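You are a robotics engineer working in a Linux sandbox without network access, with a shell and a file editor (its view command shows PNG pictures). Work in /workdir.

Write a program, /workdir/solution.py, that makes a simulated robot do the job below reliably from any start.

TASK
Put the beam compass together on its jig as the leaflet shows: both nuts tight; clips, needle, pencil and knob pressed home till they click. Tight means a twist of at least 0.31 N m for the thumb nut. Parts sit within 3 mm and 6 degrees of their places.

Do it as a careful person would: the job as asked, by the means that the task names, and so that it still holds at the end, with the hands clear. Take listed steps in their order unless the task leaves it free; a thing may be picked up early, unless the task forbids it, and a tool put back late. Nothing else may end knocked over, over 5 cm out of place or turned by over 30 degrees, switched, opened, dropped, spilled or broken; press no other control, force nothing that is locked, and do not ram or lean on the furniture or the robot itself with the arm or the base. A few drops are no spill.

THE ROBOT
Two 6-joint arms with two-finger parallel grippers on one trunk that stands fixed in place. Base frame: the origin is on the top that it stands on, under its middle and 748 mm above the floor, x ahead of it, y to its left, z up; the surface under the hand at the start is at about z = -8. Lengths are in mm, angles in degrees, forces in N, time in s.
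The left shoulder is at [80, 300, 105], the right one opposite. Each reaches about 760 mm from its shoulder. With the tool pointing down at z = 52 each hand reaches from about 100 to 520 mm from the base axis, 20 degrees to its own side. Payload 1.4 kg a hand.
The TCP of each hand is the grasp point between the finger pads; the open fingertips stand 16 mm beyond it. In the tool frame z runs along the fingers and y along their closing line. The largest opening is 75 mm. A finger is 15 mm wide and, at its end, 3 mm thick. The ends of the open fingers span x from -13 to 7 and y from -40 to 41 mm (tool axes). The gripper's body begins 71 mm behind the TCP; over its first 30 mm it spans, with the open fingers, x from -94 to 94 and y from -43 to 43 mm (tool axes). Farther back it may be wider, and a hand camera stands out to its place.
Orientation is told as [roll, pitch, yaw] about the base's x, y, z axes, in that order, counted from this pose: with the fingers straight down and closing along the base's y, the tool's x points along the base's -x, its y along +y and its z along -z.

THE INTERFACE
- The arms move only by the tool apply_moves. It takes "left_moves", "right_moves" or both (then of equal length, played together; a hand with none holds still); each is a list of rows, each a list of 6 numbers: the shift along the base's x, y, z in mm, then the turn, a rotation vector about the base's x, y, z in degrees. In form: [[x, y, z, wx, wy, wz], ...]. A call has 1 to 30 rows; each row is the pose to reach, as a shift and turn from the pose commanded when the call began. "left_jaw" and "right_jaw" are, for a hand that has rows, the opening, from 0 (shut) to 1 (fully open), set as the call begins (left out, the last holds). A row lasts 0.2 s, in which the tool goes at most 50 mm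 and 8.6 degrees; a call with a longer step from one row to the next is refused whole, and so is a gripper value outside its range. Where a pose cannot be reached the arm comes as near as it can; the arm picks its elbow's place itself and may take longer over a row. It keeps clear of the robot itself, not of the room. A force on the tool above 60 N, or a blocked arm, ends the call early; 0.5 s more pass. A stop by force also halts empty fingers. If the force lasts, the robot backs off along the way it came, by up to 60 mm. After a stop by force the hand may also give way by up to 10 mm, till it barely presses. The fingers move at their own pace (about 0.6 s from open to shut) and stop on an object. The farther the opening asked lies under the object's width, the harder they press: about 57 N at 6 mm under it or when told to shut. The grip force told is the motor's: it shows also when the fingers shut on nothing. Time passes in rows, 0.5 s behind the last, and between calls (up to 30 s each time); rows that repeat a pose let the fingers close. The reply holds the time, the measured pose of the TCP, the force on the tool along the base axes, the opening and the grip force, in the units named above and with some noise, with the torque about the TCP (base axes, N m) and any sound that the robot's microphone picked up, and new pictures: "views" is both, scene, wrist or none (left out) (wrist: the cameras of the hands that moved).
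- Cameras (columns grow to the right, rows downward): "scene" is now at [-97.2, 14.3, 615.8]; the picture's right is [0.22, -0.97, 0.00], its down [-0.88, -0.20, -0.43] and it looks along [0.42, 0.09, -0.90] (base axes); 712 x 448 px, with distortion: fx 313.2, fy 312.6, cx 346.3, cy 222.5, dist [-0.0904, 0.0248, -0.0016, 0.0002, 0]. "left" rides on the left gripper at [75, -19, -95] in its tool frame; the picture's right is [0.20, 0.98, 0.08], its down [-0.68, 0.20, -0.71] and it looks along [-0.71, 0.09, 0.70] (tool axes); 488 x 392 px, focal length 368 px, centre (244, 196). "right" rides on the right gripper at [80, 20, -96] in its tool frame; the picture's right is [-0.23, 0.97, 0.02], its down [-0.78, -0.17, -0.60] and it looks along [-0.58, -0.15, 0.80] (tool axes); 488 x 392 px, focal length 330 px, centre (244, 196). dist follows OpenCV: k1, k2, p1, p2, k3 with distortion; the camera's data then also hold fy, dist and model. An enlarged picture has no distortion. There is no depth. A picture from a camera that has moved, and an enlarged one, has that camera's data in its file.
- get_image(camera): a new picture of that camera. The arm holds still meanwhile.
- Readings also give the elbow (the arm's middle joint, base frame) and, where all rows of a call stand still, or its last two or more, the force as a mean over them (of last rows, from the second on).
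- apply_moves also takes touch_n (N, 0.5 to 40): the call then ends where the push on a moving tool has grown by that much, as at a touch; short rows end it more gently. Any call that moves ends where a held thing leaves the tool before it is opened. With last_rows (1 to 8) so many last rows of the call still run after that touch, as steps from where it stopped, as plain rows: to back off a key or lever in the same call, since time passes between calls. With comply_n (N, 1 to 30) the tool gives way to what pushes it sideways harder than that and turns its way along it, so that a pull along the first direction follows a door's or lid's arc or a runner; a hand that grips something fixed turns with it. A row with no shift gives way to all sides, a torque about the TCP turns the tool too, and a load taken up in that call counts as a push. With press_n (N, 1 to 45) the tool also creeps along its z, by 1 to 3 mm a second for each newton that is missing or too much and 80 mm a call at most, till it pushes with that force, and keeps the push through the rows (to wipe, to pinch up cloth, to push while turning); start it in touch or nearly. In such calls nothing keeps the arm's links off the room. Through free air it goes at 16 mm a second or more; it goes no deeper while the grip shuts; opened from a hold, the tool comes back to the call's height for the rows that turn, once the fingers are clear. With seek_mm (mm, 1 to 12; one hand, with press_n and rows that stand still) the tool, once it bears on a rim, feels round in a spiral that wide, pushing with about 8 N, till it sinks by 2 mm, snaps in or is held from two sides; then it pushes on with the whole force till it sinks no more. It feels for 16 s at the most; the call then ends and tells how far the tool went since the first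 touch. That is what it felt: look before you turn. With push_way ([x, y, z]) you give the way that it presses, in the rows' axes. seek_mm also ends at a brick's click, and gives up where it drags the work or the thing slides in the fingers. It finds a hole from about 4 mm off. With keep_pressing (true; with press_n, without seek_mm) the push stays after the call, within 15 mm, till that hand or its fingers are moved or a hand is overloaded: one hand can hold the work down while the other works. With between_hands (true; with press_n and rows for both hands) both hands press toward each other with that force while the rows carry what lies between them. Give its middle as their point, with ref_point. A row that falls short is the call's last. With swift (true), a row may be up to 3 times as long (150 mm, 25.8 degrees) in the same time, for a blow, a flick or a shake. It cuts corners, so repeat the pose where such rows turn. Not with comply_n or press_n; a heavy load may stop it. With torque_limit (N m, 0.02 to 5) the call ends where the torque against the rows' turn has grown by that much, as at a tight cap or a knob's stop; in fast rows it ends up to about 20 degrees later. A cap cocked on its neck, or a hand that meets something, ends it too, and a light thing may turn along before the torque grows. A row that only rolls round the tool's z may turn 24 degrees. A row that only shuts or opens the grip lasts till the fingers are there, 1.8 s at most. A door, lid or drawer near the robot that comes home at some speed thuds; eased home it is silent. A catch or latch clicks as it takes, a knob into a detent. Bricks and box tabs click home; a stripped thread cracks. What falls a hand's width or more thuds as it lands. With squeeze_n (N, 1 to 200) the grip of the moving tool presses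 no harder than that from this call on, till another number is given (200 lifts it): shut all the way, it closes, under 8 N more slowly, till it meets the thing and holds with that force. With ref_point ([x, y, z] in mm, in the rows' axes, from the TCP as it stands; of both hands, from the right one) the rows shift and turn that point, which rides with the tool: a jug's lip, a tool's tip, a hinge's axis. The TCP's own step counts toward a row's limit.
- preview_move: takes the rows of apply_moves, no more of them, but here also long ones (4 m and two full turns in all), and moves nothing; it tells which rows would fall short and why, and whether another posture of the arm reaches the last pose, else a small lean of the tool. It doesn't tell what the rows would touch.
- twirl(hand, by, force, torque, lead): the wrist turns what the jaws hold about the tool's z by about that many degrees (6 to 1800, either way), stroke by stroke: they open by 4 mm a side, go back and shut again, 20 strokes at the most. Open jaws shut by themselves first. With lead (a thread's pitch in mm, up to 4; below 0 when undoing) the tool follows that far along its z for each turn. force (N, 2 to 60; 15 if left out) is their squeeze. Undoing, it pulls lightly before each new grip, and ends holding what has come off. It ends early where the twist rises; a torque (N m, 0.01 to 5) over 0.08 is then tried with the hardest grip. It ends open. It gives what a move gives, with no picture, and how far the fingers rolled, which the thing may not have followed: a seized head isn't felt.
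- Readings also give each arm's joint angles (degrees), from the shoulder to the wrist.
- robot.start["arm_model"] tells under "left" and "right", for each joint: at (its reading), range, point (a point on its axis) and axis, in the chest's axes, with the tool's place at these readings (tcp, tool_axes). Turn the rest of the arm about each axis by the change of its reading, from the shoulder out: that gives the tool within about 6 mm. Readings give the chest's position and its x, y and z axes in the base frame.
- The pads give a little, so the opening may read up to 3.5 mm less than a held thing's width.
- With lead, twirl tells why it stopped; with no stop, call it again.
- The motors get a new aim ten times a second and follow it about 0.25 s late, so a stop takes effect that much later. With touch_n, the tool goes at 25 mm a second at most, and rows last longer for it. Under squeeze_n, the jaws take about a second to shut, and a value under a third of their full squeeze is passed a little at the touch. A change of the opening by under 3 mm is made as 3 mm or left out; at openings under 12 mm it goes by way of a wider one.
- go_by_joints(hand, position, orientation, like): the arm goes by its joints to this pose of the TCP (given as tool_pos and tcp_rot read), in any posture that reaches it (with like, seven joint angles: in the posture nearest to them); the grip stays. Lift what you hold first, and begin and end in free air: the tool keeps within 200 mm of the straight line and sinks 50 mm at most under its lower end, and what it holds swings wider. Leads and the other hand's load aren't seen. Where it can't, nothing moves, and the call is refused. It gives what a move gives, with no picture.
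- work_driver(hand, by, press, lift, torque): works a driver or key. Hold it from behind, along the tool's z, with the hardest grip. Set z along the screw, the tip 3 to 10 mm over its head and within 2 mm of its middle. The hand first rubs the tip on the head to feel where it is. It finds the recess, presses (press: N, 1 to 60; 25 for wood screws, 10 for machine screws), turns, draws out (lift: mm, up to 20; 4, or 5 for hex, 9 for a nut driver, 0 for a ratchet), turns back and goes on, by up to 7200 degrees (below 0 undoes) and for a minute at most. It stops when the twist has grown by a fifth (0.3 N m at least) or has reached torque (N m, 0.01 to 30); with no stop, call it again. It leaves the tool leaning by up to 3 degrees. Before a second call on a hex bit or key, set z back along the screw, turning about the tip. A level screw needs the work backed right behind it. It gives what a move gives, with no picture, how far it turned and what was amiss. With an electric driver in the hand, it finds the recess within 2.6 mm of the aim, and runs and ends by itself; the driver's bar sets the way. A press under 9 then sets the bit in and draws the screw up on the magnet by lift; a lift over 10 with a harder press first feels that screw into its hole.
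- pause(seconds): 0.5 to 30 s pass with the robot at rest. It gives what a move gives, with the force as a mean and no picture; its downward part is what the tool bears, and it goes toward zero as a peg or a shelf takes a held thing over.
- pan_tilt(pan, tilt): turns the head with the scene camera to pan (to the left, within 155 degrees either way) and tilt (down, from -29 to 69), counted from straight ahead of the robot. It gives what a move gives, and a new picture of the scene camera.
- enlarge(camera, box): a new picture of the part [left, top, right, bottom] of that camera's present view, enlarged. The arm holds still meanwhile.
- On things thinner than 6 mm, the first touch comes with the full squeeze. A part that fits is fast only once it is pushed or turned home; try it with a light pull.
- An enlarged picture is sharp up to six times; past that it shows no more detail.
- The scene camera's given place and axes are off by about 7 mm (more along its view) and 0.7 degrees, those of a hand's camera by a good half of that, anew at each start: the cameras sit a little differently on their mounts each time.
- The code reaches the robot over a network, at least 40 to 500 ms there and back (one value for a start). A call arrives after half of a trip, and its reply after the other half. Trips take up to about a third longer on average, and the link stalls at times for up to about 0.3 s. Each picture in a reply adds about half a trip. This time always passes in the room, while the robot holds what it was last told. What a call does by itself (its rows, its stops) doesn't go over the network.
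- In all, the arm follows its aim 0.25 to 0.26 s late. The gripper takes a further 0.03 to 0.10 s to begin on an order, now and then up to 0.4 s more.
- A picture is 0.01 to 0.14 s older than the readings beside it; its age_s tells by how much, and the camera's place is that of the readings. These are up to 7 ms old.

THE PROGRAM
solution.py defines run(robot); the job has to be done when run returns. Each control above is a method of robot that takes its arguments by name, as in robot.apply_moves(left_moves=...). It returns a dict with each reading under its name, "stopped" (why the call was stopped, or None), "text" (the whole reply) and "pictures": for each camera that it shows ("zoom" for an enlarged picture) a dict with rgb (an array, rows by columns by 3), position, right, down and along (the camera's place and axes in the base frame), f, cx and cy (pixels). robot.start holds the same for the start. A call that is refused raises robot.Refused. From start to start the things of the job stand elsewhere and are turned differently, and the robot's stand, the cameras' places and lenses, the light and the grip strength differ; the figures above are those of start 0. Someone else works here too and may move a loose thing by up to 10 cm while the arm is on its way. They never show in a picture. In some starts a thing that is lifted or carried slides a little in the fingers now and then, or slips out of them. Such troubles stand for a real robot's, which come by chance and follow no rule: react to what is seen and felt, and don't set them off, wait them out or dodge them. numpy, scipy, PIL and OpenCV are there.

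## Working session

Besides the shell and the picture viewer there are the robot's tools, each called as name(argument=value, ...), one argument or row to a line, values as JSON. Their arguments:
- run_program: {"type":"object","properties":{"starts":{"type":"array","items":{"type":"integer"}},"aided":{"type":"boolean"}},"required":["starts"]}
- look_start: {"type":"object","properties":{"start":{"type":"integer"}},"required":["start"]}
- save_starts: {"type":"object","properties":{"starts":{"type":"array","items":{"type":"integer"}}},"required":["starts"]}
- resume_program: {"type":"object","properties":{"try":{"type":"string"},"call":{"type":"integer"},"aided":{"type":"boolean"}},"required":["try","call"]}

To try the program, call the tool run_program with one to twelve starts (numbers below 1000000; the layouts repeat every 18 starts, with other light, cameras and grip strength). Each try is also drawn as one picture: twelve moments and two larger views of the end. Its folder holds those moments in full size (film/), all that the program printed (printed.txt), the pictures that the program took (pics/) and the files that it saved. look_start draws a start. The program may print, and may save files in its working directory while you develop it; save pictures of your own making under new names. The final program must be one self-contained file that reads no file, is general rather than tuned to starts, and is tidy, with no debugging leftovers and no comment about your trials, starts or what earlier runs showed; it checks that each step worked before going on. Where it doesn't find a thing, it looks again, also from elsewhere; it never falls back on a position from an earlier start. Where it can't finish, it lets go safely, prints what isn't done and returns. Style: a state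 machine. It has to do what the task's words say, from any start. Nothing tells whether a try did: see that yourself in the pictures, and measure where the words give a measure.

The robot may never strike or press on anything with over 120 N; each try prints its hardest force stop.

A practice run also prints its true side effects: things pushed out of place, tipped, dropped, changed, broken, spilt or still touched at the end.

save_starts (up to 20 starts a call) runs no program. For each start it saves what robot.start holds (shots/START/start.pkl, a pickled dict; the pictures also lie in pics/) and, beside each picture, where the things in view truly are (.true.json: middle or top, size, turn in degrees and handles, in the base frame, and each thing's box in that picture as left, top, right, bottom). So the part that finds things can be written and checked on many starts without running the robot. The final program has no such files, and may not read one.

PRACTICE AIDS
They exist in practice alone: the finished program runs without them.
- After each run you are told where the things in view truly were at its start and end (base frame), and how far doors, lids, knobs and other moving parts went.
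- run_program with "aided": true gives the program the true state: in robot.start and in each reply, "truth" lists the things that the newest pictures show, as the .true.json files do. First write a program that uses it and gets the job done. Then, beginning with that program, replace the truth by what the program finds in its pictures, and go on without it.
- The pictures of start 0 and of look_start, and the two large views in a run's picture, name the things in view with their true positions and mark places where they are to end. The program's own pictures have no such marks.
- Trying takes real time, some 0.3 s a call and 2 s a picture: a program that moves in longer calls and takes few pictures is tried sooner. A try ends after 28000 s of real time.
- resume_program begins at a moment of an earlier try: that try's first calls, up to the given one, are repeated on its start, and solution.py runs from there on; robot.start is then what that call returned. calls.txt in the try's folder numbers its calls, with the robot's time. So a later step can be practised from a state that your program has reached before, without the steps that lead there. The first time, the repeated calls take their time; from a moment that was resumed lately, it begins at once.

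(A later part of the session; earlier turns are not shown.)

View /workdir/tmp/a.png

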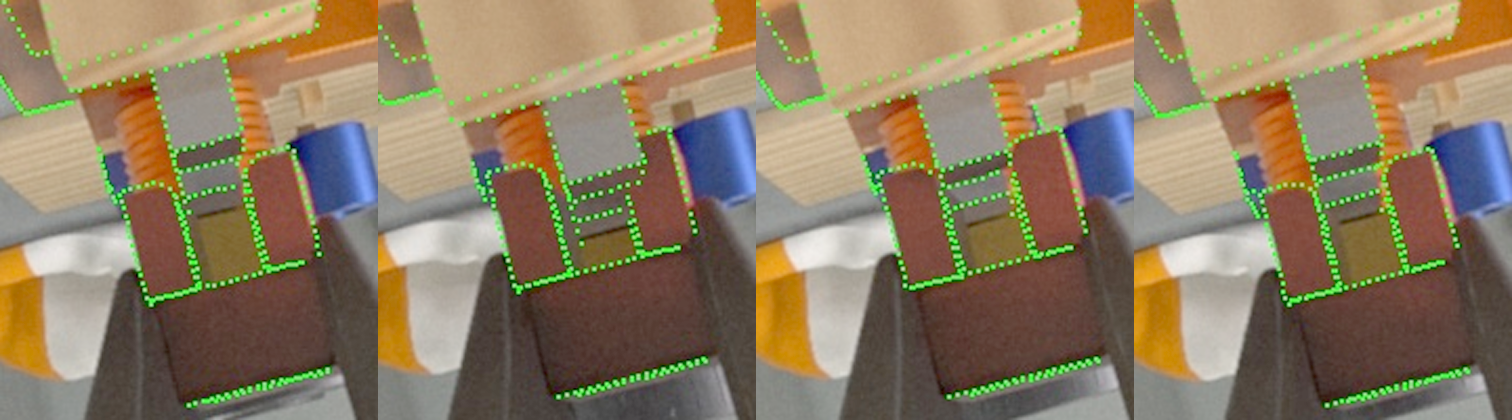

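```bash
cd /workdir && wc -l src/*.py dev/*.py && cat src/a_geometry.py src/b_shapes.py src/c_parts.py
```

```text
   144 src/a_geometry.py
   129 src/b_shapes.py
   192 src/c_parts.py
   246 src/d_vision.py
   214 src/e_belief.py
   298 src/f_eyes.py
   319 src/g_arms.py
   176 src/h_planner.py
   115 src/i_assembly.py
   273 src/j_hands.py
   293 src/k_job.py
     9 dev/ed.py
     3 dev/full.py
   114 dev/harness.py
     7 dev/off.py
    11 dev/ov.py
     3 dev/res.py
    18 dev/x1.py
    10 dev/x2.py
     9 dev/x3.py
    15 dev/x4.py
    13 dev/x5.py
    18 dev/x6.py
    19 dev/x7.py
     6 dev/x8.py
  2654 total
import contextlib
import itertools
import math
import re
from dataclasses import dataclass, field
from enum import Enum
from functools import lru_cache

import cv2
import numpy as np

cv2.setNumThreads(1)


# --------------------------------------------------------------------------- poses

X, Y, Z = np.eye(3)


def unit(v):
    v = np.asarray(v, float)
    return v / np.maximum(np.linalg.norm(v, axis=-1, keepdims=True), 1e-12)


def length(v):
    return float(np.linalg.norm(v))


def angle_between(a, b):
    return math.degrees(math.acos(np.clip(unit(a) @ unit(b), -1, 1)))


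def rotation(vector):
    """Rotation matrix of a rotation vector in degrees."""
    return cv2.Rodrigues(np.radians(np.asarray(vector, float)))[0]


def rotation_vector(matrix):
    skew = np.array([matrix[2, 1] - matrix[1, 2], matrix[0, 2] - matrix[2, 0], matrix[1, 0] - matrix[0, 1]]) / 2
    sine, cosine = length(skew), (np.trace(matrix[:3, :3]) - 1) / 2
    if cosine < -0.99:
        return np.degrees(cv2.Rodrigues(np.ascontiguousarray(matrix[:3, :3]))[0].ravel())
    return np.degrees(skew * (math.atan2(sine, cosine) / sine if sine > 1e-9 else 1))


def turn_onto(a, b):
    """The shortest turn, as a rotation vector, that takes direction a to direction b."""
    axis = np.cross(a, b)
    if length(axis) < 1e-9:
        axis = np.cross(a, X if abs(a[0]) < 0.9 * length(a) else Y)
    return unit(axis) * angle_between(a, b)


def frame(position=(0, 0, 0), turn=(0, 0, 0)):
    """A pose from a position and either a rotation vector or a rotation matrix."""
    pose = np.eye(4)
    pose[:3, :3] = turn if np.ndim(turn) == 2 else rotation(turn)
    pose[:3, 3] = position
    return pose


def inverse(pose):
    return frame(-pose[:3, :3].T @ pose[:3, 3], pose[:3, :3].T)


def carry(pose, points):
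    return np.asarray(points, float) @ pose[:3, :3].T + pose[:3, 3]


def moved(pose, shift=(0, 0, 0), turn=(0, 0, 0)):
    """The pose shifted, and turned about its own origin, both in the outer axes."""
    return frame(pose[:3, 3] + shift, rotation(turn) @ pose[:3, :3])


def step_between(start, goal):
    """Shift and turn (six numbers) that take one pose to another."""
    return np.r_[goal[:3, 3] - start[:3, 3], rotation_vector(goal[:3, :3] @ start[:3, :3].T)]


def blend(start, goal, share):
    step = step_between(start, goal) * share
    return moved(start, step[:3], step[3:])


# --------------------------------------------------------------------------- arm kinematics

HANDS = ("left", "right")
ARM_FOOT = {"left": np.array([60.0, 300.0, 105.0]), "right": np.array([60.0, -300.0, 105.0])}
LINKS = np.array([[0, 0, 0], [20, 0, 0], [0, 0, 264], [245, 0, 60], [0, 0, -74], [0, 0, 0]], float)
JOINT_AXES = (2, 1, 1, 1, 0, 2)
JOINT_RANGE = np.array([[-145, 145], [-88, 118], [-88, 85], [-178, -2], [-88, 88], [-118, 118]], float)
FINGERS_DOWN = np.diag([-1.0, 1.0, -1.0])
WRIST_TO_TOOL = frame((-44, 0, -166.3), FINGERS_DOWN)


def link_frames(hand, joints):
    """Frames of the six links and of the tool, (..., 7, 4, 4), for joint angles (..., 6)."""
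    joints = np.radians(joints)
    steps = np.zeros(joints.shape + (4, 4)) + np.eye(4)
    steps[..., :3, 3] = LINKS
    pose, frames = frame(ARM_FOOT[hand]), []
    for k, axis in enumerate(JOINT_AXES):
        i, j = (axis + 1) % 3, (axis + 2) % 3
        step = steps[..., k, :, :]
        step[..., i, i] = step[..., j, j] = np.cos(joints[..., k])
        step[..., j, i] = np.sin(joints[..., k])
        step[..., i, j] = -step[..., j, i]
        pose = pose @ step
        frames.append(pose)
    return np.stack(frames + [pose @ WRIST_TO_TOOL], axis=-3)


def tool_pose(hand, joints):
    return link_frames(hand, joints)[..., 6, :, :]


def joint_axes(frames):
    return np.stack([frames[..., k, :3, axis] for k, axis in enumerate(JOINT_AXES)], axis=-2)


def joint_slopes(frames, point):
    """Shift of a point that rides on the tool, and turn of the tool, per degree of each joint."""
    axes = joint_axes(frames)
    return np.vstack([np.radians(np.cross(axes, point - frames[:6, :3, 3])).T, axes.T])


def joints_for(hand, poses):
    """Joint angles (elbow up) for tool poses, and the mm by which the arm could still stretch."""
    wrist = poses @ inverse(WRIST_TO_TOOL)
    x, y, z = np.moveaxis(wrist[..., :3, 3] - ARM_FOOT[hand], -1, 0)
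    swing = np.arctan2(y, x)
    cos, sin = np.cos(swing)[..., None], np.sin(swing)[..., None]
    ahead = cos * wrist[..., 0, :3] + sin * wrist[..., 1, :3]
    aside = cos * wrist[..., 1, :3] - sin * wrist[..., 0, :3]
    pitch = np.arctan2(ahead[..., 2], wrist[..., 2, 2])
    lean = -np.arcsin(np.clip(aside[..., 2], -1, 1))
    roll = np.arctan2(aside[..., 0], aside[..., 1])
    out = np.hypot(x, y) - LINKS[1, 0] - LINKS[4, 2] * np.sin(pitch)
    up = z - LINKS[4, 2] * np.cos(pitch)
    upper, fore, span = LINKS[2, 2], length(LINKS[3]), np.hypot(out, up)
    shoulder = np.arctan2(out, up) - np.arccos(np.clip((upper**2 + span**2 - fore**2) / (2 * upper * span), -1, 1))
    elbow = np.arctan2(out - upper * np.sin(shoulder), up - upper * np.cos(shoulder)) - math.atan2(*LINKS[3, ::2])
    joints = np.stack([swing, shoulder, elbow - shoulder, pitch - elbow, lean, roll], axis=-1)
    return np.degrees(joints), upper + fore - span


# --------------------------------------------------------------------------- shapes

ROUND_SIDES = 20


class Solid:
    """A convex body, lofted through rings of corners. Of a rounded one only the contour shows."""

    def __init__(self, rings, paint, rounded=False):
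        rings = np.asarray(rings, float)
        self.rings, self.paint, self.rounded = rings, paint, rounded
        self.corners = rings.reshape(-1, 3)
        following = np.roll(rings, -1, axis=1)
        middle = self.corners.mean(axis=0)
        sides = unit(np.cross(following[1:] - rings[:-1], rings[1:] - following[:-1]))
        sides *= np.sign(np.sum(sides * (rings[:-1] - middle), axis=-1, keepdims=True))
        caps = unit([np.cross(rings[k], following[k]).sum(axis=0) for k in (0, -1)])
        caps *= np.sign(np.sum(caps * (rings[[0, -1], 0] - middle), axis=-1, keepdims=True))
        self.normals = np.vstack([sides.reshape(-1, 3), caps])
        self.offsets = (self.corners @ self.normals.T).max(axis=0)
        bands = np.concatenate([np.broadcast_to(caps[0], sides[:1].shape), sides,
                                np.broadcast_to(caps[1], sides[:1].shape)])
        around = np.stack([rings, following, bands[:-1], bands[1:]], axis=-2)
        along = np.stack([rings[:-1], rings[1:], sides, np.roll(sides, 1, axis=1)], axis=-2)
        self.edges = np.vstack([around.reshape(-1, 4, 3), along.reshape(-1, 4, 3)])
        low, high = self.corners.min(axis=0), self.corners.max(axis=0)
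        self.middle, self.half = np.float32((low + high) / 2), np.float32((high - low) / 2)

    def mirrored(self, axis):
        return Solid(self.rings * (1 - 2 * axis), self.paint, self.rounded)

    def distance(self, points):
        """Distance from the box or, for a body of revolution, the cylinder around the solid."""
        x, y, z = (np.abs(points[:, k] - self.middle[k]) for k in range(3))
        if self.rings.shape[1] >= ROUND_SIDES:
            gaps = np.array([np.hypot(x, y) - self.half[0], z - self.half[2]])
        else:
            gaps = np.array([x, y, z]) - self.half[:, None]
        return np.linalg.norm(np.maximum(gaps, 0), axis=0) + np.minimum(gaps.max(axis=0), 0)


def rectangle(xs, ys, z):
    (x0, x1), (y0, y1) = [(-v, v) if np.isscalar(v) else v for v in (xs, ys)]
    return [(x0, y0, z), (x1, y0, z), (x1, y1, z), (x0, y1, z)]


def circle(radius, z, at=(0, 0), sides=ROUND_SIDES):
    angles = np.arange(sides) * 2 * np.pi / sides
    radius *= 1 + (np.pi / sides) ** 2 / 3
    return np.c_[at[0] + radius * np.cos(angles), at[1] + radius * np.sin(angles), np.full(sides, z)]


def box(xs, ys, zs, paint):
    return Solid([rectangle(xs, ys, z) for z in zs], paint)


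def turned(profile, paint, at=(0, 0), sides=ROUND_SIDES, rounded=False):
    """A convex body of revolution from (radius, height) pairs."""
    return Solid([circle(radius, z, at, sides) for radius, z in profile], paint, rounded)


class Shape:
    """Convex solids joined to one thing, with points along its edges. Mouths are the rims of its bores."""

    def __init__(self, solids, mouths=(), spacing=1.5, most_per_edge=300):
        self.solids, self.spacing = solids, spacing
        self.corners = np.vstack([solid.corners for solid in solids])
        self.low, self.high = self.corners.min(axis=0), self.corners.max(axis=0)
        self.middle, self.radius = (self.low + self.high) / 2, length(self.high - self.low) / 2
        self.normals = np.vstack([solid.normals for solid in solids]).astype(np.float32)
        self.offsets = np.concatenate([solid.offsets for solid in solids]).astype(np.float32)
        self.starts = np.cumsum([0] + [len(solid.offsets) for solid in solids[:-1]])
        groups = [solid.edges for solid in solids]
        groups += [np.stack(np.broadcast_arrays(ring, np.roll(ring, -1, axis=0), facing, facing), axis=1)
                   for ring, facing in mouths]
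        edges = np.vstack(groups)
        owner = np.repeat(np.arange(len(groups)), [len(group) for group in groups])
        counts = np.int32(np.clip(np.linalg.norm(edges[:, 1] - edges[:, 0], axis=1) / spacing + 0.5, 1, most_per_edge))
        share = np.concatenate([(np.arange(n) + 0.5) / n for n in counts])[:, None]
        start, end, face_a, face_b = np.repeat(edges, counts, axis=0).transpose(1, 0, 2)
        points = start + share * (end - start)
        keep = self.exposed(points, face_a, face_b)
        self.points, self.tangents = points[keep], unit(end - start)[keep]
        self.face_a, self.face_b, owner = face_a[keep], face_b[keep], np.repeat(owner, counts)[keep]
        self.level_a, self.level_b = (np.sum(face * self.points, axis=1) for face in (self.face_a, self.face_b))
        self.sharp = (np.sum(self.face_a * self.face_b, axis=1) < 0.87) | (owner >= len(solids))
        self.sharp &= ~np.isin(owner, [k for k, solid in enumerate(solids) if solid.rounded])
        self.paints = np.array([solid.paint for solid in solids] + [solids[0].paint] * len(mouths))[owner]

    def exposed(self, points, face_a, face_b):
        """Edge points that are neither buried in the shape nor on a flat seam between two solids."""
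        keep = self.clearance(points) > -0.02
        open_side = np.zeros(len(points), bool)
        for face, other in ((face_a, face_b), (face_b, face_a)):
            across = other - face * np.sum(face * other, axis=1, keepdims=True)
            onward = unit(across) * (np.linalg.norm(across, axis=1, keepdims=True) > 1e-6)
            open_side |= self.clearance(points - 0.1 * onward + 0.1 * face) > 0
            keep &= ~((self.clearance(points + 0.3 * onward - 0.02 * face) < 0)
                      & (self.clearance(points + 0.3 * onward + 0.02 * face) > 0) & onward.any(axis=1))
        return keep & open_side

    def clearance(self, points):
        """A lower bound of each point's distance from the shape, below zero inside it."""
        heights = self.normals @ np.asarray(points, np.float32).T - self.offsets[:, None]
        return np.min([part.max(axis=0) for part in np.split(heights, self.starts[1:])], axis=0)

    def hides(self, eye, points, grown=-0.1):
        """Whether the shape, grown by so much, stands between the eye and each point."""
        room = (self.offsets + grown - self.normals @ eye).astype(np.float32)[:, None]
        slope = self.normals @ (points - eye).astype(np.float32).T
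        slope[slope == 0] = 1e-9
        cut = room / slope
        enter, leave = np.where(slope < 0, cut, 0), np.where(slope > 0, cut, 1)
        hidden = np.zeros(len(points), bool)
        for a, b in zip(self.starts, np.r_[self.starts[1:], len(room)]):
            hidden |= enter[a:b].max(axis=0) < np.minimum(leave[a:b].min(axis=0), 1)
        return hidden

    def edges_facing(self, eye):
        """Indices of the edge points that face the eye, and which of them lie on a contour."""
        front_a, front_b = self.face_a @ eye > self.level_a, self.face_b @ eye > self.level_b
        index = np.flatnonzero((front_a != front_b) | (front_a & self.sharp))
        return index, (front_a != front_b)[index]


def thinned(items, most):
    return items if len(items) <= most else items[np.linspace(0, len(items) - 1, most).astype(int)]


# --------------------------------------------------------------------------- the kit, in mm at its nominal size

UPRIGHT = (0, 0, 0)


def with_mirror(axis, *solids):
    return [*solids, *(solid.mirrored(axis) for solid in solids)]


def slab(xs, ys, zs, paint):
    """A board with eased upper edges."""
    return Solid([rectangle(xs, ys, zs[0]), rectangle(xs, ys, zs[1] - 0.85),
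                  rectangle(xs - 0.85, (ys[0] + 0.85, ys[1] - 0.85), zs[1])], paint, rounded=True)


def jig_shape():
    solids = [slab(149.8, (-69.7, 39.5), (6.2, 21.8), "walnut")]
    solids += with_mirror(X, Solid([rectangle((130.7, 143.1), 9.9, 21.8), rectangle((130.7, 143.1), 9.9, 84),
                                    rectangle((135, 143.1), 9.9, 88)], "pine"))
    for x, paint in ((-75, "blue"), (75, "orange")):
        rim = (56.2, 63.2)
        solids += [box((x - 17.9, x + 17.9), 17.9, (21.8, 56.2), "pine"),
                   box((x - 17.9, x - 12.42), 12.42, rim, paint), box((x + 12.42, x + 17.9), 12.42, rim, paint),
                   *with_mirror(Y, box((x - 17.9, x + 17.9), (12.42, 17.9), rim, paint))]
    return Shape(solids, spacing=1.2)


def head_shape(paint):
    def prong_ring(radius, z):
        angles = np.linspace(math.asin(3.28 / radius), math.pi - math.asin(3.28 / radius), 9)
        return np.c_[radius * np.cos(angles), radius * np.sin(angles), np.full(9, z)]

    prong = Solid([prong_ring(8.9, 21.5), prong_ring(8.9, 52.8), prong_ring(7.85, 55)], paint)
    return Shape([box(12, 12, (0, 21.5), paint), *with_mirror(Y, prong), box(5.9, (-25, -12), (9.4, 21.5), paint),
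                  turned([(8.92, 3.2), (8.92, 21.5)], paint, (0, -30.1))],
                 [(circle(4.7, 21.5, (0, -30.1)), Z)], spacing=1)


def beam_shape():
    return Shape([box(130, 3, (0, 11.75), "steel"), box(104.5, 3, (11.75, 16), "steel"),
                  *with_mirror(X, box((119.45, 130), 3, (11.75, 16), "steel"))], spacing=0.8, most_per_edge=160)


def pad_shape():
    return Shape([box(9.16, 2.95, (0, 8), "brass"), *with_mirror(X, box((9.16, 16), 7.05, (0, 8), "brass"))],
                 spacing=0.7)


def nut_shape():
    return Shape([turned([(16, 0), (16, 14)], "black", sides=32)],
                 [(circle(9.33, 14, sides=32), Z), (circle(9.33, 0, sides=32), -Z)], spacing=0.8)


def clip_shape():
    leg = Solid([rectangle(7, (4.46, 8), 0), rectangle(7, (3.26, 8), 1.2), rectangle(7, (3.26, 8), 10.2)], "red")
    return Shape([box(6.8, 7.8, (10.2, 20), "red"), *with_mirror(Y, leg)], spacing=0.7)


def needle_shape():
    return Shape([turned([(0.2, 0), (3.4, 16), (3.4, 52.8)], "steel"), turned([(6, 52.8), (6, 96.7)], "steel"),
                  turned([(3.35, 96.7), (3.35, 108.6)], "steel")], spacing=1)


def pencil_shape():
    return Shape([turned([(0.2, 0), (3.34, 18.8), (3.34, 52.8)], "purple"), turned([(6, 52.8), (6, 95.7)], "brass"),
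                  turned([(3.35, 95.7), (3.35, 119)], "purple")], spacing=1)


def knob_shape():
    return Shape([turned([(9, 0), (9, 12.9)], "brown"),
                  turned([(8.8, 12.9), (12, 16.1), (12, 24.2), (10, 27.8), (0.5, 29.5)], "brown", rounded=True)],
                 [(circle(4.7, 0), -Z)], spacing=0.8)


def beam_board_shape():
    cradle = [box((37.6, 61.6), (84.5, 95.1), (8, 17.3), "pine"), box((37.6, 46.1), (84.5, 95.1), (17.3, 26), "pine"),
              box((53.1, 61.6), (84.5, 95.1), (17.3, 26), "pine")]
    holders = [turned([(10.8, 8), (10.8, 64)], "pine", (x, -117.1)) for x in (-47.3, 3.2)]
    return Shape([slab(75, (-142.5, 142.5), (1, 8), "pine"), *holders, *with_mirror(Y, *cradle)], spacing=1.5)


@dataclass(eq=False)
class Kind:
    """What is known of a sort of thing.

    rests: (turn, span) for each way in which it can lie, the span being the yaw after which it looks the same.
    grips: (point, closing axis, width, reach): the fingertips end so far beyond the point that they pinch.
    twins: turns about its middle that leave it looking the same; a round thing also may spin about its z.
    stands: the turns in which it may be set down.
    crown: the piece that still shows when it stands in a holder.
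    """
    shape: Shape
    rests: list
    grips: list = field(default_factory=list)
    twins: list = field(default_factory=list)
    stands: tuple = (UPRIGHT,)
    crown: Shape = None
    round: bool = False
    scaled: bool = True

    def leanings(self):
        """The rests, and each of them propped up on one side."""
        tilt, rests = min(18, 450 / self.shape.radius), list(self.rests)
        for turn, span in self.rests:
            axes = {1: [X], 180: [X, Y], 360: [X, Y, -X, -Y]}[span] if self.grips else []
            rests += [(rotation_vector(rotation(axis * tilt) @ rotation(turn)), 360) for axis in axes]
        return rests

    def resting(self, turn, yaw, spot, size):
        """The pose in which the thing, so turned, has its middle over the spot and its lowest point at that height."""
        axes = rotation(Z * yaw) @ rotation(turn)
        offset = axes @ self.shape.middle * (1, 1, 0) + Z * (self.shape.corners @ axes[2]).min()
        return frame(np.asarray(spot) - offset * size, axes)


def twins_of(kind, scale):
    middle = frame(kind.shape.middle * scale)
    turns = [frame(turn=Z * spin) @ frame(turn=turn)
             for turn in (UPRIGHT, *kind.twins) for spin in (range(0, 360, 15) if kind.round else (0,))]
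    return np.array([middle @ turn @ inverse(middle) for turn in turns])


def nearest_twin(kind, pose, reference, scale):
    """Of the poses that look the same as this one, the one that is turned most like the reference."""
    middle, twins = frame(kind.shape.middle * scale), []
    for turn in (UPRIGHT, *kind.twins):
        twin = pose @ middle @ frame(turn=turn) @ inverse(middle)
        seen = twin[:3, :3].T @ reference[:3, :3]
        spin = math.degrees(math.atan2(seen[1, 0] - seen[0, 1], seen[0, 0] + seen[1, 1]))
        twins.append(twin @ frame(turn=Z * spin * kind.round))
    return max(twins, key=lambda twin: np.sum(twin[:3, :3] * reference[:3, :3]))


def head_kind(paint):
    grips = [((0, 0, 42), rotation(Z * yaw) @ Y, 17.8, 12) for yaw in range(-60, 61, 15)]
    grips += [((0, 0, 42), X, 16.6, 12), ((0, 0, 15), X, 24, 6)]
    rests = [(UPRIGHT, 360), ((0, 90, 0), 360), ((0, -90, 0), 360), ((-92, 0, 0), 360), ((140, 0, 0), 360)]
    return Kind(head_shape(paint), rests, grips)


def pin_kind(shape):
    return Kind(shape, [(UPRIGHT, 1), ((90, 0, 0), 360)], [((0, 0, 80), Y, 12, 10)], stands=(),
                crown=Shape(shape.solids[1:], spacing=1), round=True)


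JIG = Kind(jig_shape(), [(UPRIGHT, 360)])
BEAM_BOARD = Kind(beam_board_shape(), [(UPRIGHT, 360)])
HEAD_BOARD = Kind(Shape([slab(75, (-110, 110), (1, 8), "pine")]), [(UPRIGHT, 180)])
LEAFLET = Kind(Shape([box(210, 148.5, (-3, 0), "paper")], spacing=5), [((60, 0, 0), 360)], scaled=False)
NEEDLE_HEAD, PENCIL_HEAD = head_kind("blue"), head_kind("orange")
BEAM = Kind(beam_shape(), [(UPRIGHT, 180), ((90, 0, 0), 360)],
            [grip for x in (0, -15, 15, -30, 30) for grip in (((x, 0, 9), Y, 6, 6.5), ((x, 0, 8), Z, 16, 2))],
            [(0, 0, 180)])
PAD = Kind(pad_shape(), [(UPRIGHT, 180), ((90, 0, 0), 180)], [((0, 0, 4.5), X, 32, 3.5)],
           [(0, 0, 180), (0, 180, 0), (180, 0, 0)])
NUT = Kind(nut_shape(), [(UPRIGHT, 1), ((30, 0, 0), 360), ((90, 0, 0), 180)], [((0, 0, 8), Y, 32, 5.5)],
           [(180, 0, 0)], round=True)
CLIP = Kind(clip_shape(), [((0, 90, 0), 360), ((90, 0, 0), 360), (UPRIGHT, 180), ((180, 0, 0), 180)],
            [((0, 0, 13), Y, 16, 3), ((0, 0, 14), X, 14, 3)], [(0, 0, 180)], (UPRIGHT, (0, 90, 0)))
NEEDLE, PENCIL = pin_kind(needle_shape()), pin_kind(pencil_shape())
KNOB = Kind(knob_shape(), [((84, 0, 0), 360), (UPRIGHT, 1), ((180, 0, 0), 1)], [((0, 0, 20), Y, 24, 6)],
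            round=True)


# --------------------------------------------------------------------------- the robot's own body

FINGER_SECTIONS = (((-84, 6.3), (4.6, 28.6), -71), ((-54.75, 6.2), (2.57, 18.9), -39.5),
                   ((-29.5, 5.9), (0.61, 7.53), -11.55), ((-6.15, 5.84), (-0.2, 2.98), 14.5),
                   ((-4.6, 5), (0.5, 2.2), 15.8))
FINGERTIP, WIDEST_OPENING = 16.0, 75.0


def finger_solids(opening, side):
    rings = [(np.array(rectangle(*section)) + Y * opening / 2) * (1, side, 1) for section in FINGER_SECTIONS]
    return [Solid(pair, "black", rounded=True) for pair in zip(rings, rings[1:])]


FINGERS = {side: Shape(finger_solids(0, side), spacing=20) for side in (-1, 1)}
CAMERA_BODY = Shape([box(17, 17, (-30, -1), "black")], spacing=20)
ARM_BODY = {
    1: Shape([box(40, 40, (-30, 300), "paper")], spacing=50),
    2: Shape([box((-30, 275), 38, (15, 95), "paper")], spacing=50),
    3: Shape([box((-35, 70), 35, (-105, 30), "black")], spacing=50),
    6: Shape([box((-94, 14), 43, (-101, -71), "black"), turned([(33, -185), (33, -101)], "black", (-44, 0))],
             spacing=50),
}
ARM_PROBES = {2: np.array([(x, 0, 60, 48) for x in (60, 120, 180, 245)]), 3: np.array([(20, 0, -65, 58)])}
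MAST = Shape([turned([(55, -20), (55, 20)], "black", (20, 0)), box((-60, 48), 28, (0, 130), "black"),
              box((-220, 5), 28, (130, 700), "black")], spacing=100)
PEDESTAL = Shape([turned([(48, -125), (48, 43)], "black"), box(38, 102, (-125, -93), "black")], spacing=100)
```

```bash
cd /workdir && cat src/g_arms.py
```

```text
# --------------------------------------------------------------------------- moving

JOINT_SIGNS = {"left": np.array([-1, 1, 1, 1, 1, 1]), "right": np.array([1, 1, 1, 1, -1, -1])}
JOINT_ZEROS = np.array([0, -0.12, 90, 90, 90, 0])
FRICTION_LAG = np.array([0.5, 1.1, 1.05, 0.85, 0.65, 0.65])
SLOWNESS = np.array([0, 0, 0, 0.6, 0.7, 0.7])
SHORT_PULSE_GAIN = np.array([0.3, 0.35, 0.5, 0.3, 0.25, 0.35])
LONG_PULSE_GAIN = np.array([0.8, 1, 1, 0.85, 0.72, 0.8])
STIFFNESS = np.array([1.35, 1.35, 1.35, 0.15, 0.15, 0.15])
PARKED = {"left": np.array([15.0, -15, -20, -12, 0, 0]), "right": np.array([-15.0, -15, -20, -12, 0, 0])}
MOST_ROWS = 30


class Trouble(Exception):
    """A step cannot go on as planned."""


class Stopped(Trouble):
    """The robot ended a move early."""


class Missing(Trouble):
    """A thing is not where it was believed to be."""

    def __init__(self, thing):
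        super().__init__(thing)
        self.thing = thing

    def __str__(self):
        return f"the {self.thing.name} is not where it should be"


class Link:
    """The robot's controls and its latest readings."""

    def __init__(self, robot):
        self.robot, self.reading, self.clicked = robot, robot.start, False

    def call(self, name, **arguments):
        try:
            reply = getattr(self.robot, name)(**arguments)
        except self.robot.Refused as refusal:
            raise Trouble(f"{name} was refused: {refusal}") from refusal
        if "left_tool_pos" in reply:
            self.reading = reply
        self.clicked |= bool(re.search("heard.*(snap|click)", reply["text"]))
        return reply

    def tool(self, hand):
        roll, pitch, yaw = self.reading[f"{hand}_tcp_rot"]
        axes = rotation(Z * yaw) @ rotation(Y * pitch) @ rotation(X * roll) @ FINGERS_DOWN
        return frame(self.reading[f"{hand}_tool_pos"], axes)

    def joints(self, hand):
        """The joint readings, made finer by the reading of the tool's place."""
        joints = (np.delete(self.reading[f"{hand}_joint angles"], 2) - JOINT_ZEROS) * JOINT_SIGNS[hand]
        frames = link_frames(hand, joints)
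        slopes, miss = joint_slopes(frames, frames[6, :3, 3])[:3], (self.tool(hand) - frames[6])[:3, 3]
        return joints + slopes.T @ np.linalg.solve(slopes @ slopes.T + 9 * np.eye(3), miss)

    def opening(self, hand):
        return self.reading[f"{hand}_opening"]

    def force(self, hand):
        return np.array(self.reading[f"{hand}_wrist_force"])

    def moment(self, hand):
        return np.array(self.reading[f"{hand}_moment"])


@lru_cache
def finger_probes(opening):
    """Balls (x, y, z, radius) over both fingers, in the tool frame."""
    sections = np.array([(*xs, *ys, z) for xs, ys, z in FINGER_SECTIONS])
    balls = []
    for z in (15.8, 13, 9, 4, -2, -9, -17, -26, -36, -47, -59):
        x0, x1, y0, y1 = (np.interp(z, sections[:, 4], column) for column in sections.T[:4])
        xs = np.linspace(x0, x1, 2 + int((x1 - x0) / (6 - z / 10)))
        balls += [(x, side * (opening / 2 + y), z, (16 - z) / 20) for x in xs for y in (y0, y1) for side in (-1, 1)]
    return np.array(balls)


class Room:
    """Tells how far an arm and its load keep from everything else."""

    GRIPPER = [(x, y, -88, 23) for x in (-79, -53, -27, -1) for y in (-28, 0, 28)] + [(-44, 0, -130, 42)]

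    def __init__(self, belief, eyes, jig):
        self.belief, self.eyes, self.jig = belief, eyes, jig
        self.fixtures = [(MAST, frame(), 1)] + [(PEDESTAL, frame(foot), 1) for foot in ARM_FOOT.values()]

    def table(self):
        return self.belief.pose(self.jig) if self.jig.located else frame()

    def obstacles(self, hand, ignored=(), with_arm=True):
        things = [(thing.kind.shape, self.belief.pose(thing), self.belief.size(thing))
                  for thing in self.belief.located() if (hand is None or thing.carrier != hand) and thing not in ignored]
        other_arm = [(shape, pose, 1) for other in HANDS if other != hand for shape, pose in self.eyes.body(other)]
        return things + self.fixtures + (other_arm if with_arm else [])

    def hand_probes(self, hand, opening):
        camera = carry(self.eyes.mount[hand], -14 * Z)
        bracket = [(*(camera * (share, share, 1)), radius) for share, radius in ((0.3, 20), (0.6, 22), (1, 30))]
        return np.vstack([finger_probes(round(opening)), self.GRIPPER, bracket])

    def load_probes(self, thing, pose):
        points = carry(pose, thinned(thing.kind.shape.points, 120) * self.belief.scale)
        return np.c_[points, np.zeros(len(points))]

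    def distances(self, points, obstacles):
        """Distance of each point from the table and the obstacles; exact up to 70 mm."""
        nearest = carry(inverse(self.table()), points)[:, 2]
        low, high = points.min(axis=0), points.max(axis=0)
        for shape, pose, size in obstacles:
            middle = carry(pose, shape.middle * size)
            if length(middle - np.clip(middle, low, high)) < shape.radius * size + 70:
                local = np.float32(carry(inverse(pose), points) / size)
                near = np.flatnonzero(np.all((local > shape.low - 70) & (local < shape.high + 70), axis=1))
                for solid in shape.solids:
                    nearest[near] = np.minimum(nearest[near], solid.distance(local[near]) * size)
        return nearest

    def gaps(self, hand, joints, probes, obstacles):
        """The narrowest gap at each row of joint angles."""
        frames = self.belief.frames(hand, np.atleast_2d(joints))
        groups = {6: probes, **ARM_PROBES}
        points = np.hstack([np.c_[balls[:, :3], np.ones(len(balls))] @ frames[:, link, :3].transpose(0, 2, 1)
                            for link, balls in groups.items()])
        radii = np.concatenate([balls[:, 3] for balls in groups.values()])
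        return (self.distances(points.reshape(-1, 3), obstacles).reshape(len(frames), -1) - radii).min(axis=1)


class Arm:
    """Moves one arm to true poses, leading each joint by the lag that its friction causes."""

    def __init__(self, hand, link, belief, room):
        self.hand, self.link, self.belief, self.room = hand, link, belief, room
        self.told, self.ways = link.tool(hand), np.zeros(6)
        self.lags = {way: FRICTION_LAG.copy() for way in (-1, 1)}
        belief.read_joints(hand, link.joints(hand))

    @property
    def joints(self):
        return self.belief.links[self.hand]

    @property
    def motors(self):
        return self.belief.joints[self.hand]

    @property
    def pose(self):
        return self.belief.pose(self.hand)

    @property
    def opening(self):
        return self.link.opening(self.hand)

    def held(self):
        return [thing for thing in self.belief.located() if thing.carrier == self.hand]

    def call(self, name, **arguments):
        reply = self.link.call(name, **arguments)
        self.belief.read_joints(self.hand, self.link.joints(self.hand))
        return reply

    def relax(self):
        """Tells the arm to stay where it is, which ends every push and makes its commanded pose known."""
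        reading, told = self.link.reading, self.link.tool(self.hand)
        self.call("go_by_joints", hand=self.hand, position=reading[f"{self.hand}_tool_pos"],
                  orientation=reading[f"{self.hand}_tcp_rot"], like=reading[f"{self.hand}_joint angles"])
        self.told = told

    def rows(self, poses):
        """Poses as rows that count from the commanded pose, their turns running on beyond half a circle."""
        rows = [np.zeros(6)]
        for pose in poses:
            row = step_between(self.told, pose)
            beyond = row - np.r_[0, 0, 0, 360 * unit(row[3:])]
            rows.append(min(row, beyond, key=lambda each: length(each - rows[-1])))
        return {f"{self.hand}_moves": np.array(rows[1:]).tolist()}

    def play(self, commands, opening=None, **options):
        """Commands these joint angles, one row each."""
        if opening is not None:
            options[f"{self.hand}_jaw"] = float(np.clip(opening / WIDEST_OPENING, 0, 1))
        poses = tool_pose(self.hand, np.clip(commands, *JOINT_RANGE.T))
        for part in np.array_split(poses, math.ceil(len(poses) / MOST_ROWS)):
            steps = [step_between(*pair) for pair in zip([self.told, *part], part)]
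            swift = any(length(step[:3]) > 48 or length(step[3:]) > 8.2 for step in steps)
            reply = self.call("apply_moves", **self.rows(part), swift=swift, **options)
            self.told = part[-1]
            if reply["stopped"] or "short" in reply["text"]:
                self.relax()
                raise Stopped(f"the {self.hand} arm did not get there: {reply['stopped'] or 'out of reach'}")
        return reply

    def reaches(self, goal):
        """Whether the robot itself finds these joint angles clear of its body."""
        poses = tool_pose(self.hand, np.vstack([np.linspace(self.motors, self.raised(goal, 80), 7), goal]))
        return not re.search(r"short: row [\d, ]*8", self.link.call("preview_move", **self.rows(poses))["text"])

    def lead(self):
        return self.ways * np.where(self.ways > 0, self.lags[1], self.lags[-1])

    def resting(self, steps=0):
        """A command that leaves the motors at rest so far from where they are, at the end of their slack."""
        return self.motors + steps + 0.3 * self.lead()

    def set_jaw(self, opening, **options):
        self.play([self.resting()] * 3, opening, **options)

    def follow(self, waypoints, pace, opening=None, free=True, **options):
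        """Goes through these joint angles at a pace in mm per row."""
        corners = np.vstack([self.joints, waypoints])
        fine = np.vstack([np.linspace(a, b, 9)[1:] for a, b in zip(corners, corners[1:])])
        fine = np.vstack([corners[:1], fine])
        poses = tool_pose(self.hand, fine)
        shifts, turns = np.linalg.norm([step_between(*pair).reshape(2, 3) for pair in zip(poses, poses[1:])], axis=2).T
        spans = np.maximum(shifts, 4.8 * np.maximum(turns, np.abs(np.diff(fine, axis=0)).max(axis=1)))
        way = np.r_[0, np.cumsum(spans + 1e-6)]
        shares = np.linspace(0, 1, math.ceil(1.2 * way[-1] / pace) + 1)[1:]
        shares -= 0.2 * np.sin(2 * np.pi * shares) / (2 * np.pi)
        path = np.array([np.interp(shares * way[-1], way, column) for column in fine.T]).T
        commands, reached, idle, dwell = [], self.joints, np.full(6, np.inf), 4 if pace > 12 else 2
        for joints in [*path, *[path[-1]] * (dwell + 1)]:
            step = np.where(np.abs(joints - reached) > np.where(idle, 0.15, 0.03), joints - reached, 0)
            self.ways, reached, idle = np.where(step, np.sign(step), self.ways), reached + step, np.where(step, 0, idle + 1)
            motors = np.where(idle < np.inf, reached + self.ways * BACKLASH, self.motors)
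            commands.append(motors + np.where(idle > dwell, 0.3, 1) * self.lead() + np.clip(SLOWNESS * step, -1, 1))
        self.play(commands, opening, **options)
        if free:
            self.learn(0.6 * (idle <= dwell + 2) * (reached - self.joints) * self.ways)

    def slide(self, goal, pace=5, **options):
        """Moves the tool along a straight line."""
        count = 1 + int(length(step_between(self.pose, goal)) / 12)
        poses = np.array([blend(self.pose, goal, k / count) for k in range(1, count + 1)])
        joints = np.clip(self.belief.joints_to_reach(self.hand, poses)[0], *(JOINT_RANGE + (1, -1)).T)
        self.follow(joints, pace, **options)

    def raised(self, joints, height):
        """Joint angles with the wrist higher and nearer to the shoulder, the tool turned as little as may be."""
        pose = tool_pose(self.hand, joints)
        outward = (link_frames(self.hand, joints)[3, :3, 3] - ARM_FOOT[self.hand]) * (1, 1, 0)
        inward = np.clip((length(outward) - 280) / 200, 0, 1) * max(height - 50, 0)
        return np.clip(joints_for(self.hand, moved(pose, Z * height - unit(outward) * inward))[0],
                       *(JOINT_RANGE + (3, -3)).T)

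    def travel(self, goal, opening=None):
        """Goes to joint angles through free air, rising as far as is needed."""
        probes = [self.room.hand_probes(self.hand, max(self.opening, opening or 0))]
        probes = np.vstack(probes + [self.room.load_probes(thing, thing.pose) for thing in self.held()])
        obstacles = self.room.obstacles(self.hand)
        ends, routes = self.room.gaps(self.hand, [self.joints, goal], probes, obstacles), []
        for height in (0, 40, 80, 130, 190, 260):
            corners = [self.joints, *(self.raised(end, height) for end in (self.joints, goal) if height), goal]
            path = np.vstack([np.linspace(a, b, 3 + int(np.abs(b - a).max() / 3)) for a, b in zip(corners, corners[1:])])
            places = tool_pose(self.hand, path)[:, :3, 3]
            wanted = [gap - 1 + 0.3 * np.linalg.norm((places - end) * (1, 1, 0.1), axis=1)
                      for gap, end in zip(ends, places[[0, -1]])]
            gaps = self.room.gaps(self.hand, path, probes, obstacles)
            routes.append((max((np.minimum(np.minimum(*wanted), 25) - gaps).max(), 0), height, gaps.min(), corners[1:]))
            if routes[-1][0] == 0:
                break
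        _, _, narrowest, corners = min(routes)
        if narrowest < min(ends.min() - 2, 4):
            raise Trouble(f"the {self.hand} arm has no free way")
        self.follow(corners, 33, opening)

    def nudge(self, steps):
        """Turns the joints by small steps, with pulses just beyond their friction."""
        before, moving, short = self.motors, steps != 0, np.abs(steps) < 0.3
        self.ways = np.where(moving, np.sign(steps), self.ways)
        gain, rest = np.where(short, SHORT_PULSE_GAIN, LONG_PULSE_GAIN), self.resting(steps)
        extra = np.minimum(np.abs(steps) * (1 / gain - 1), np.where(short, 1.2, 0.2))
        pulse = np.where(moving, before + steps + self.lead() + self.ways * extra, rest)
        self.play([pulse] + [np.where(short, rest, pulse)] * (0 if short.all() else 3) + [rest])
        self.learn(moving * (before + steps - self.motors) * self.ways * np.where(short, 1.2, 0.7))

    def learn(self, shortfall):
        for way, lags in self.lags.items():
            lags += (self.ways == way) * np.clip(shortfall, -0.5, 0.5)
            np.clip(lags, 0.1, 2 * FRICTION_LAG + 0.3, out=lags)

    def correct(self, miss, point, tolerance):
        """Takes away a small shift and turn of a point on the tool, sparing the joints that cannot step so finely."""
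        slopes = joint_slopes(self.belief.frames(self.hand, self.joints), point)
        slopes, miss, choices = np.linalg.solve(tolerance, slopes), np.linalg.solve(tolerance, miss), []
        scatter = np.sum(slopes ** 2, axis=0) * np.array([0.12, 0.12, 0.14, 0.05, 0.05, 0.08]) ** 2
        for used in list(itertools.product((0, 1), repeat=6))[1:]:
            steps = np.linalg.solve((slopes * used).T @ (slopes * used) + 0.02 * np.eye(6), (slopes * used).T @ miss)
            choices.append((np.sum((slopes @ steps - miss) ** 2) + scatter @ used, steps))
        steps = min(choices, key=lambda each: each[0])[1]
        if np.abs(steps).max() > 2.5:
            self.follow([self.joints + steps], 4)
        else:
            self.nudge(0.85 * steps)

    def lowering(self, point):
        """How a point on the tool moves, for each mm that it sinks, when the shoulder alone lowers it."""
        slopes = joint_slopes(self.belief.frames(self.hand, self.joints), point)[:, 1]
        return slopes / -slopes[2]

    def dip(self, point, depth, pace=2):
        """Lowers or lifts a point with the shoulder alone, so that the other joints keep their aim."""
        self.follow([self.joints + np.eye(6)[1] * length(self.lowering(point)[3:]) * depth], pace, free=depth < 0)

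    def windup(self, joints):
        """How far beyond its place each joint is told to go, per newton with which the fingertips push each way."""
        frames = self.belief.frames(self.hand, joints)
        return np.degrees(joint_slopes(frames, carry(frames[6], 10 * Z))[:3]) / 1000 / STIFFNESS

    def push(self, joints, force):
        """Winds the joints up, or back, until the tool pushes with this force."""
        start, goal = joints_for(self.hand, self.told)[0], joints + force @ self.windup(joints)
        ramp = np.linspace(start, goal, 2 + int(np.abs(goal - start).max() / 2.5))
        self.play([*ramp[1:], goal, goal])
```

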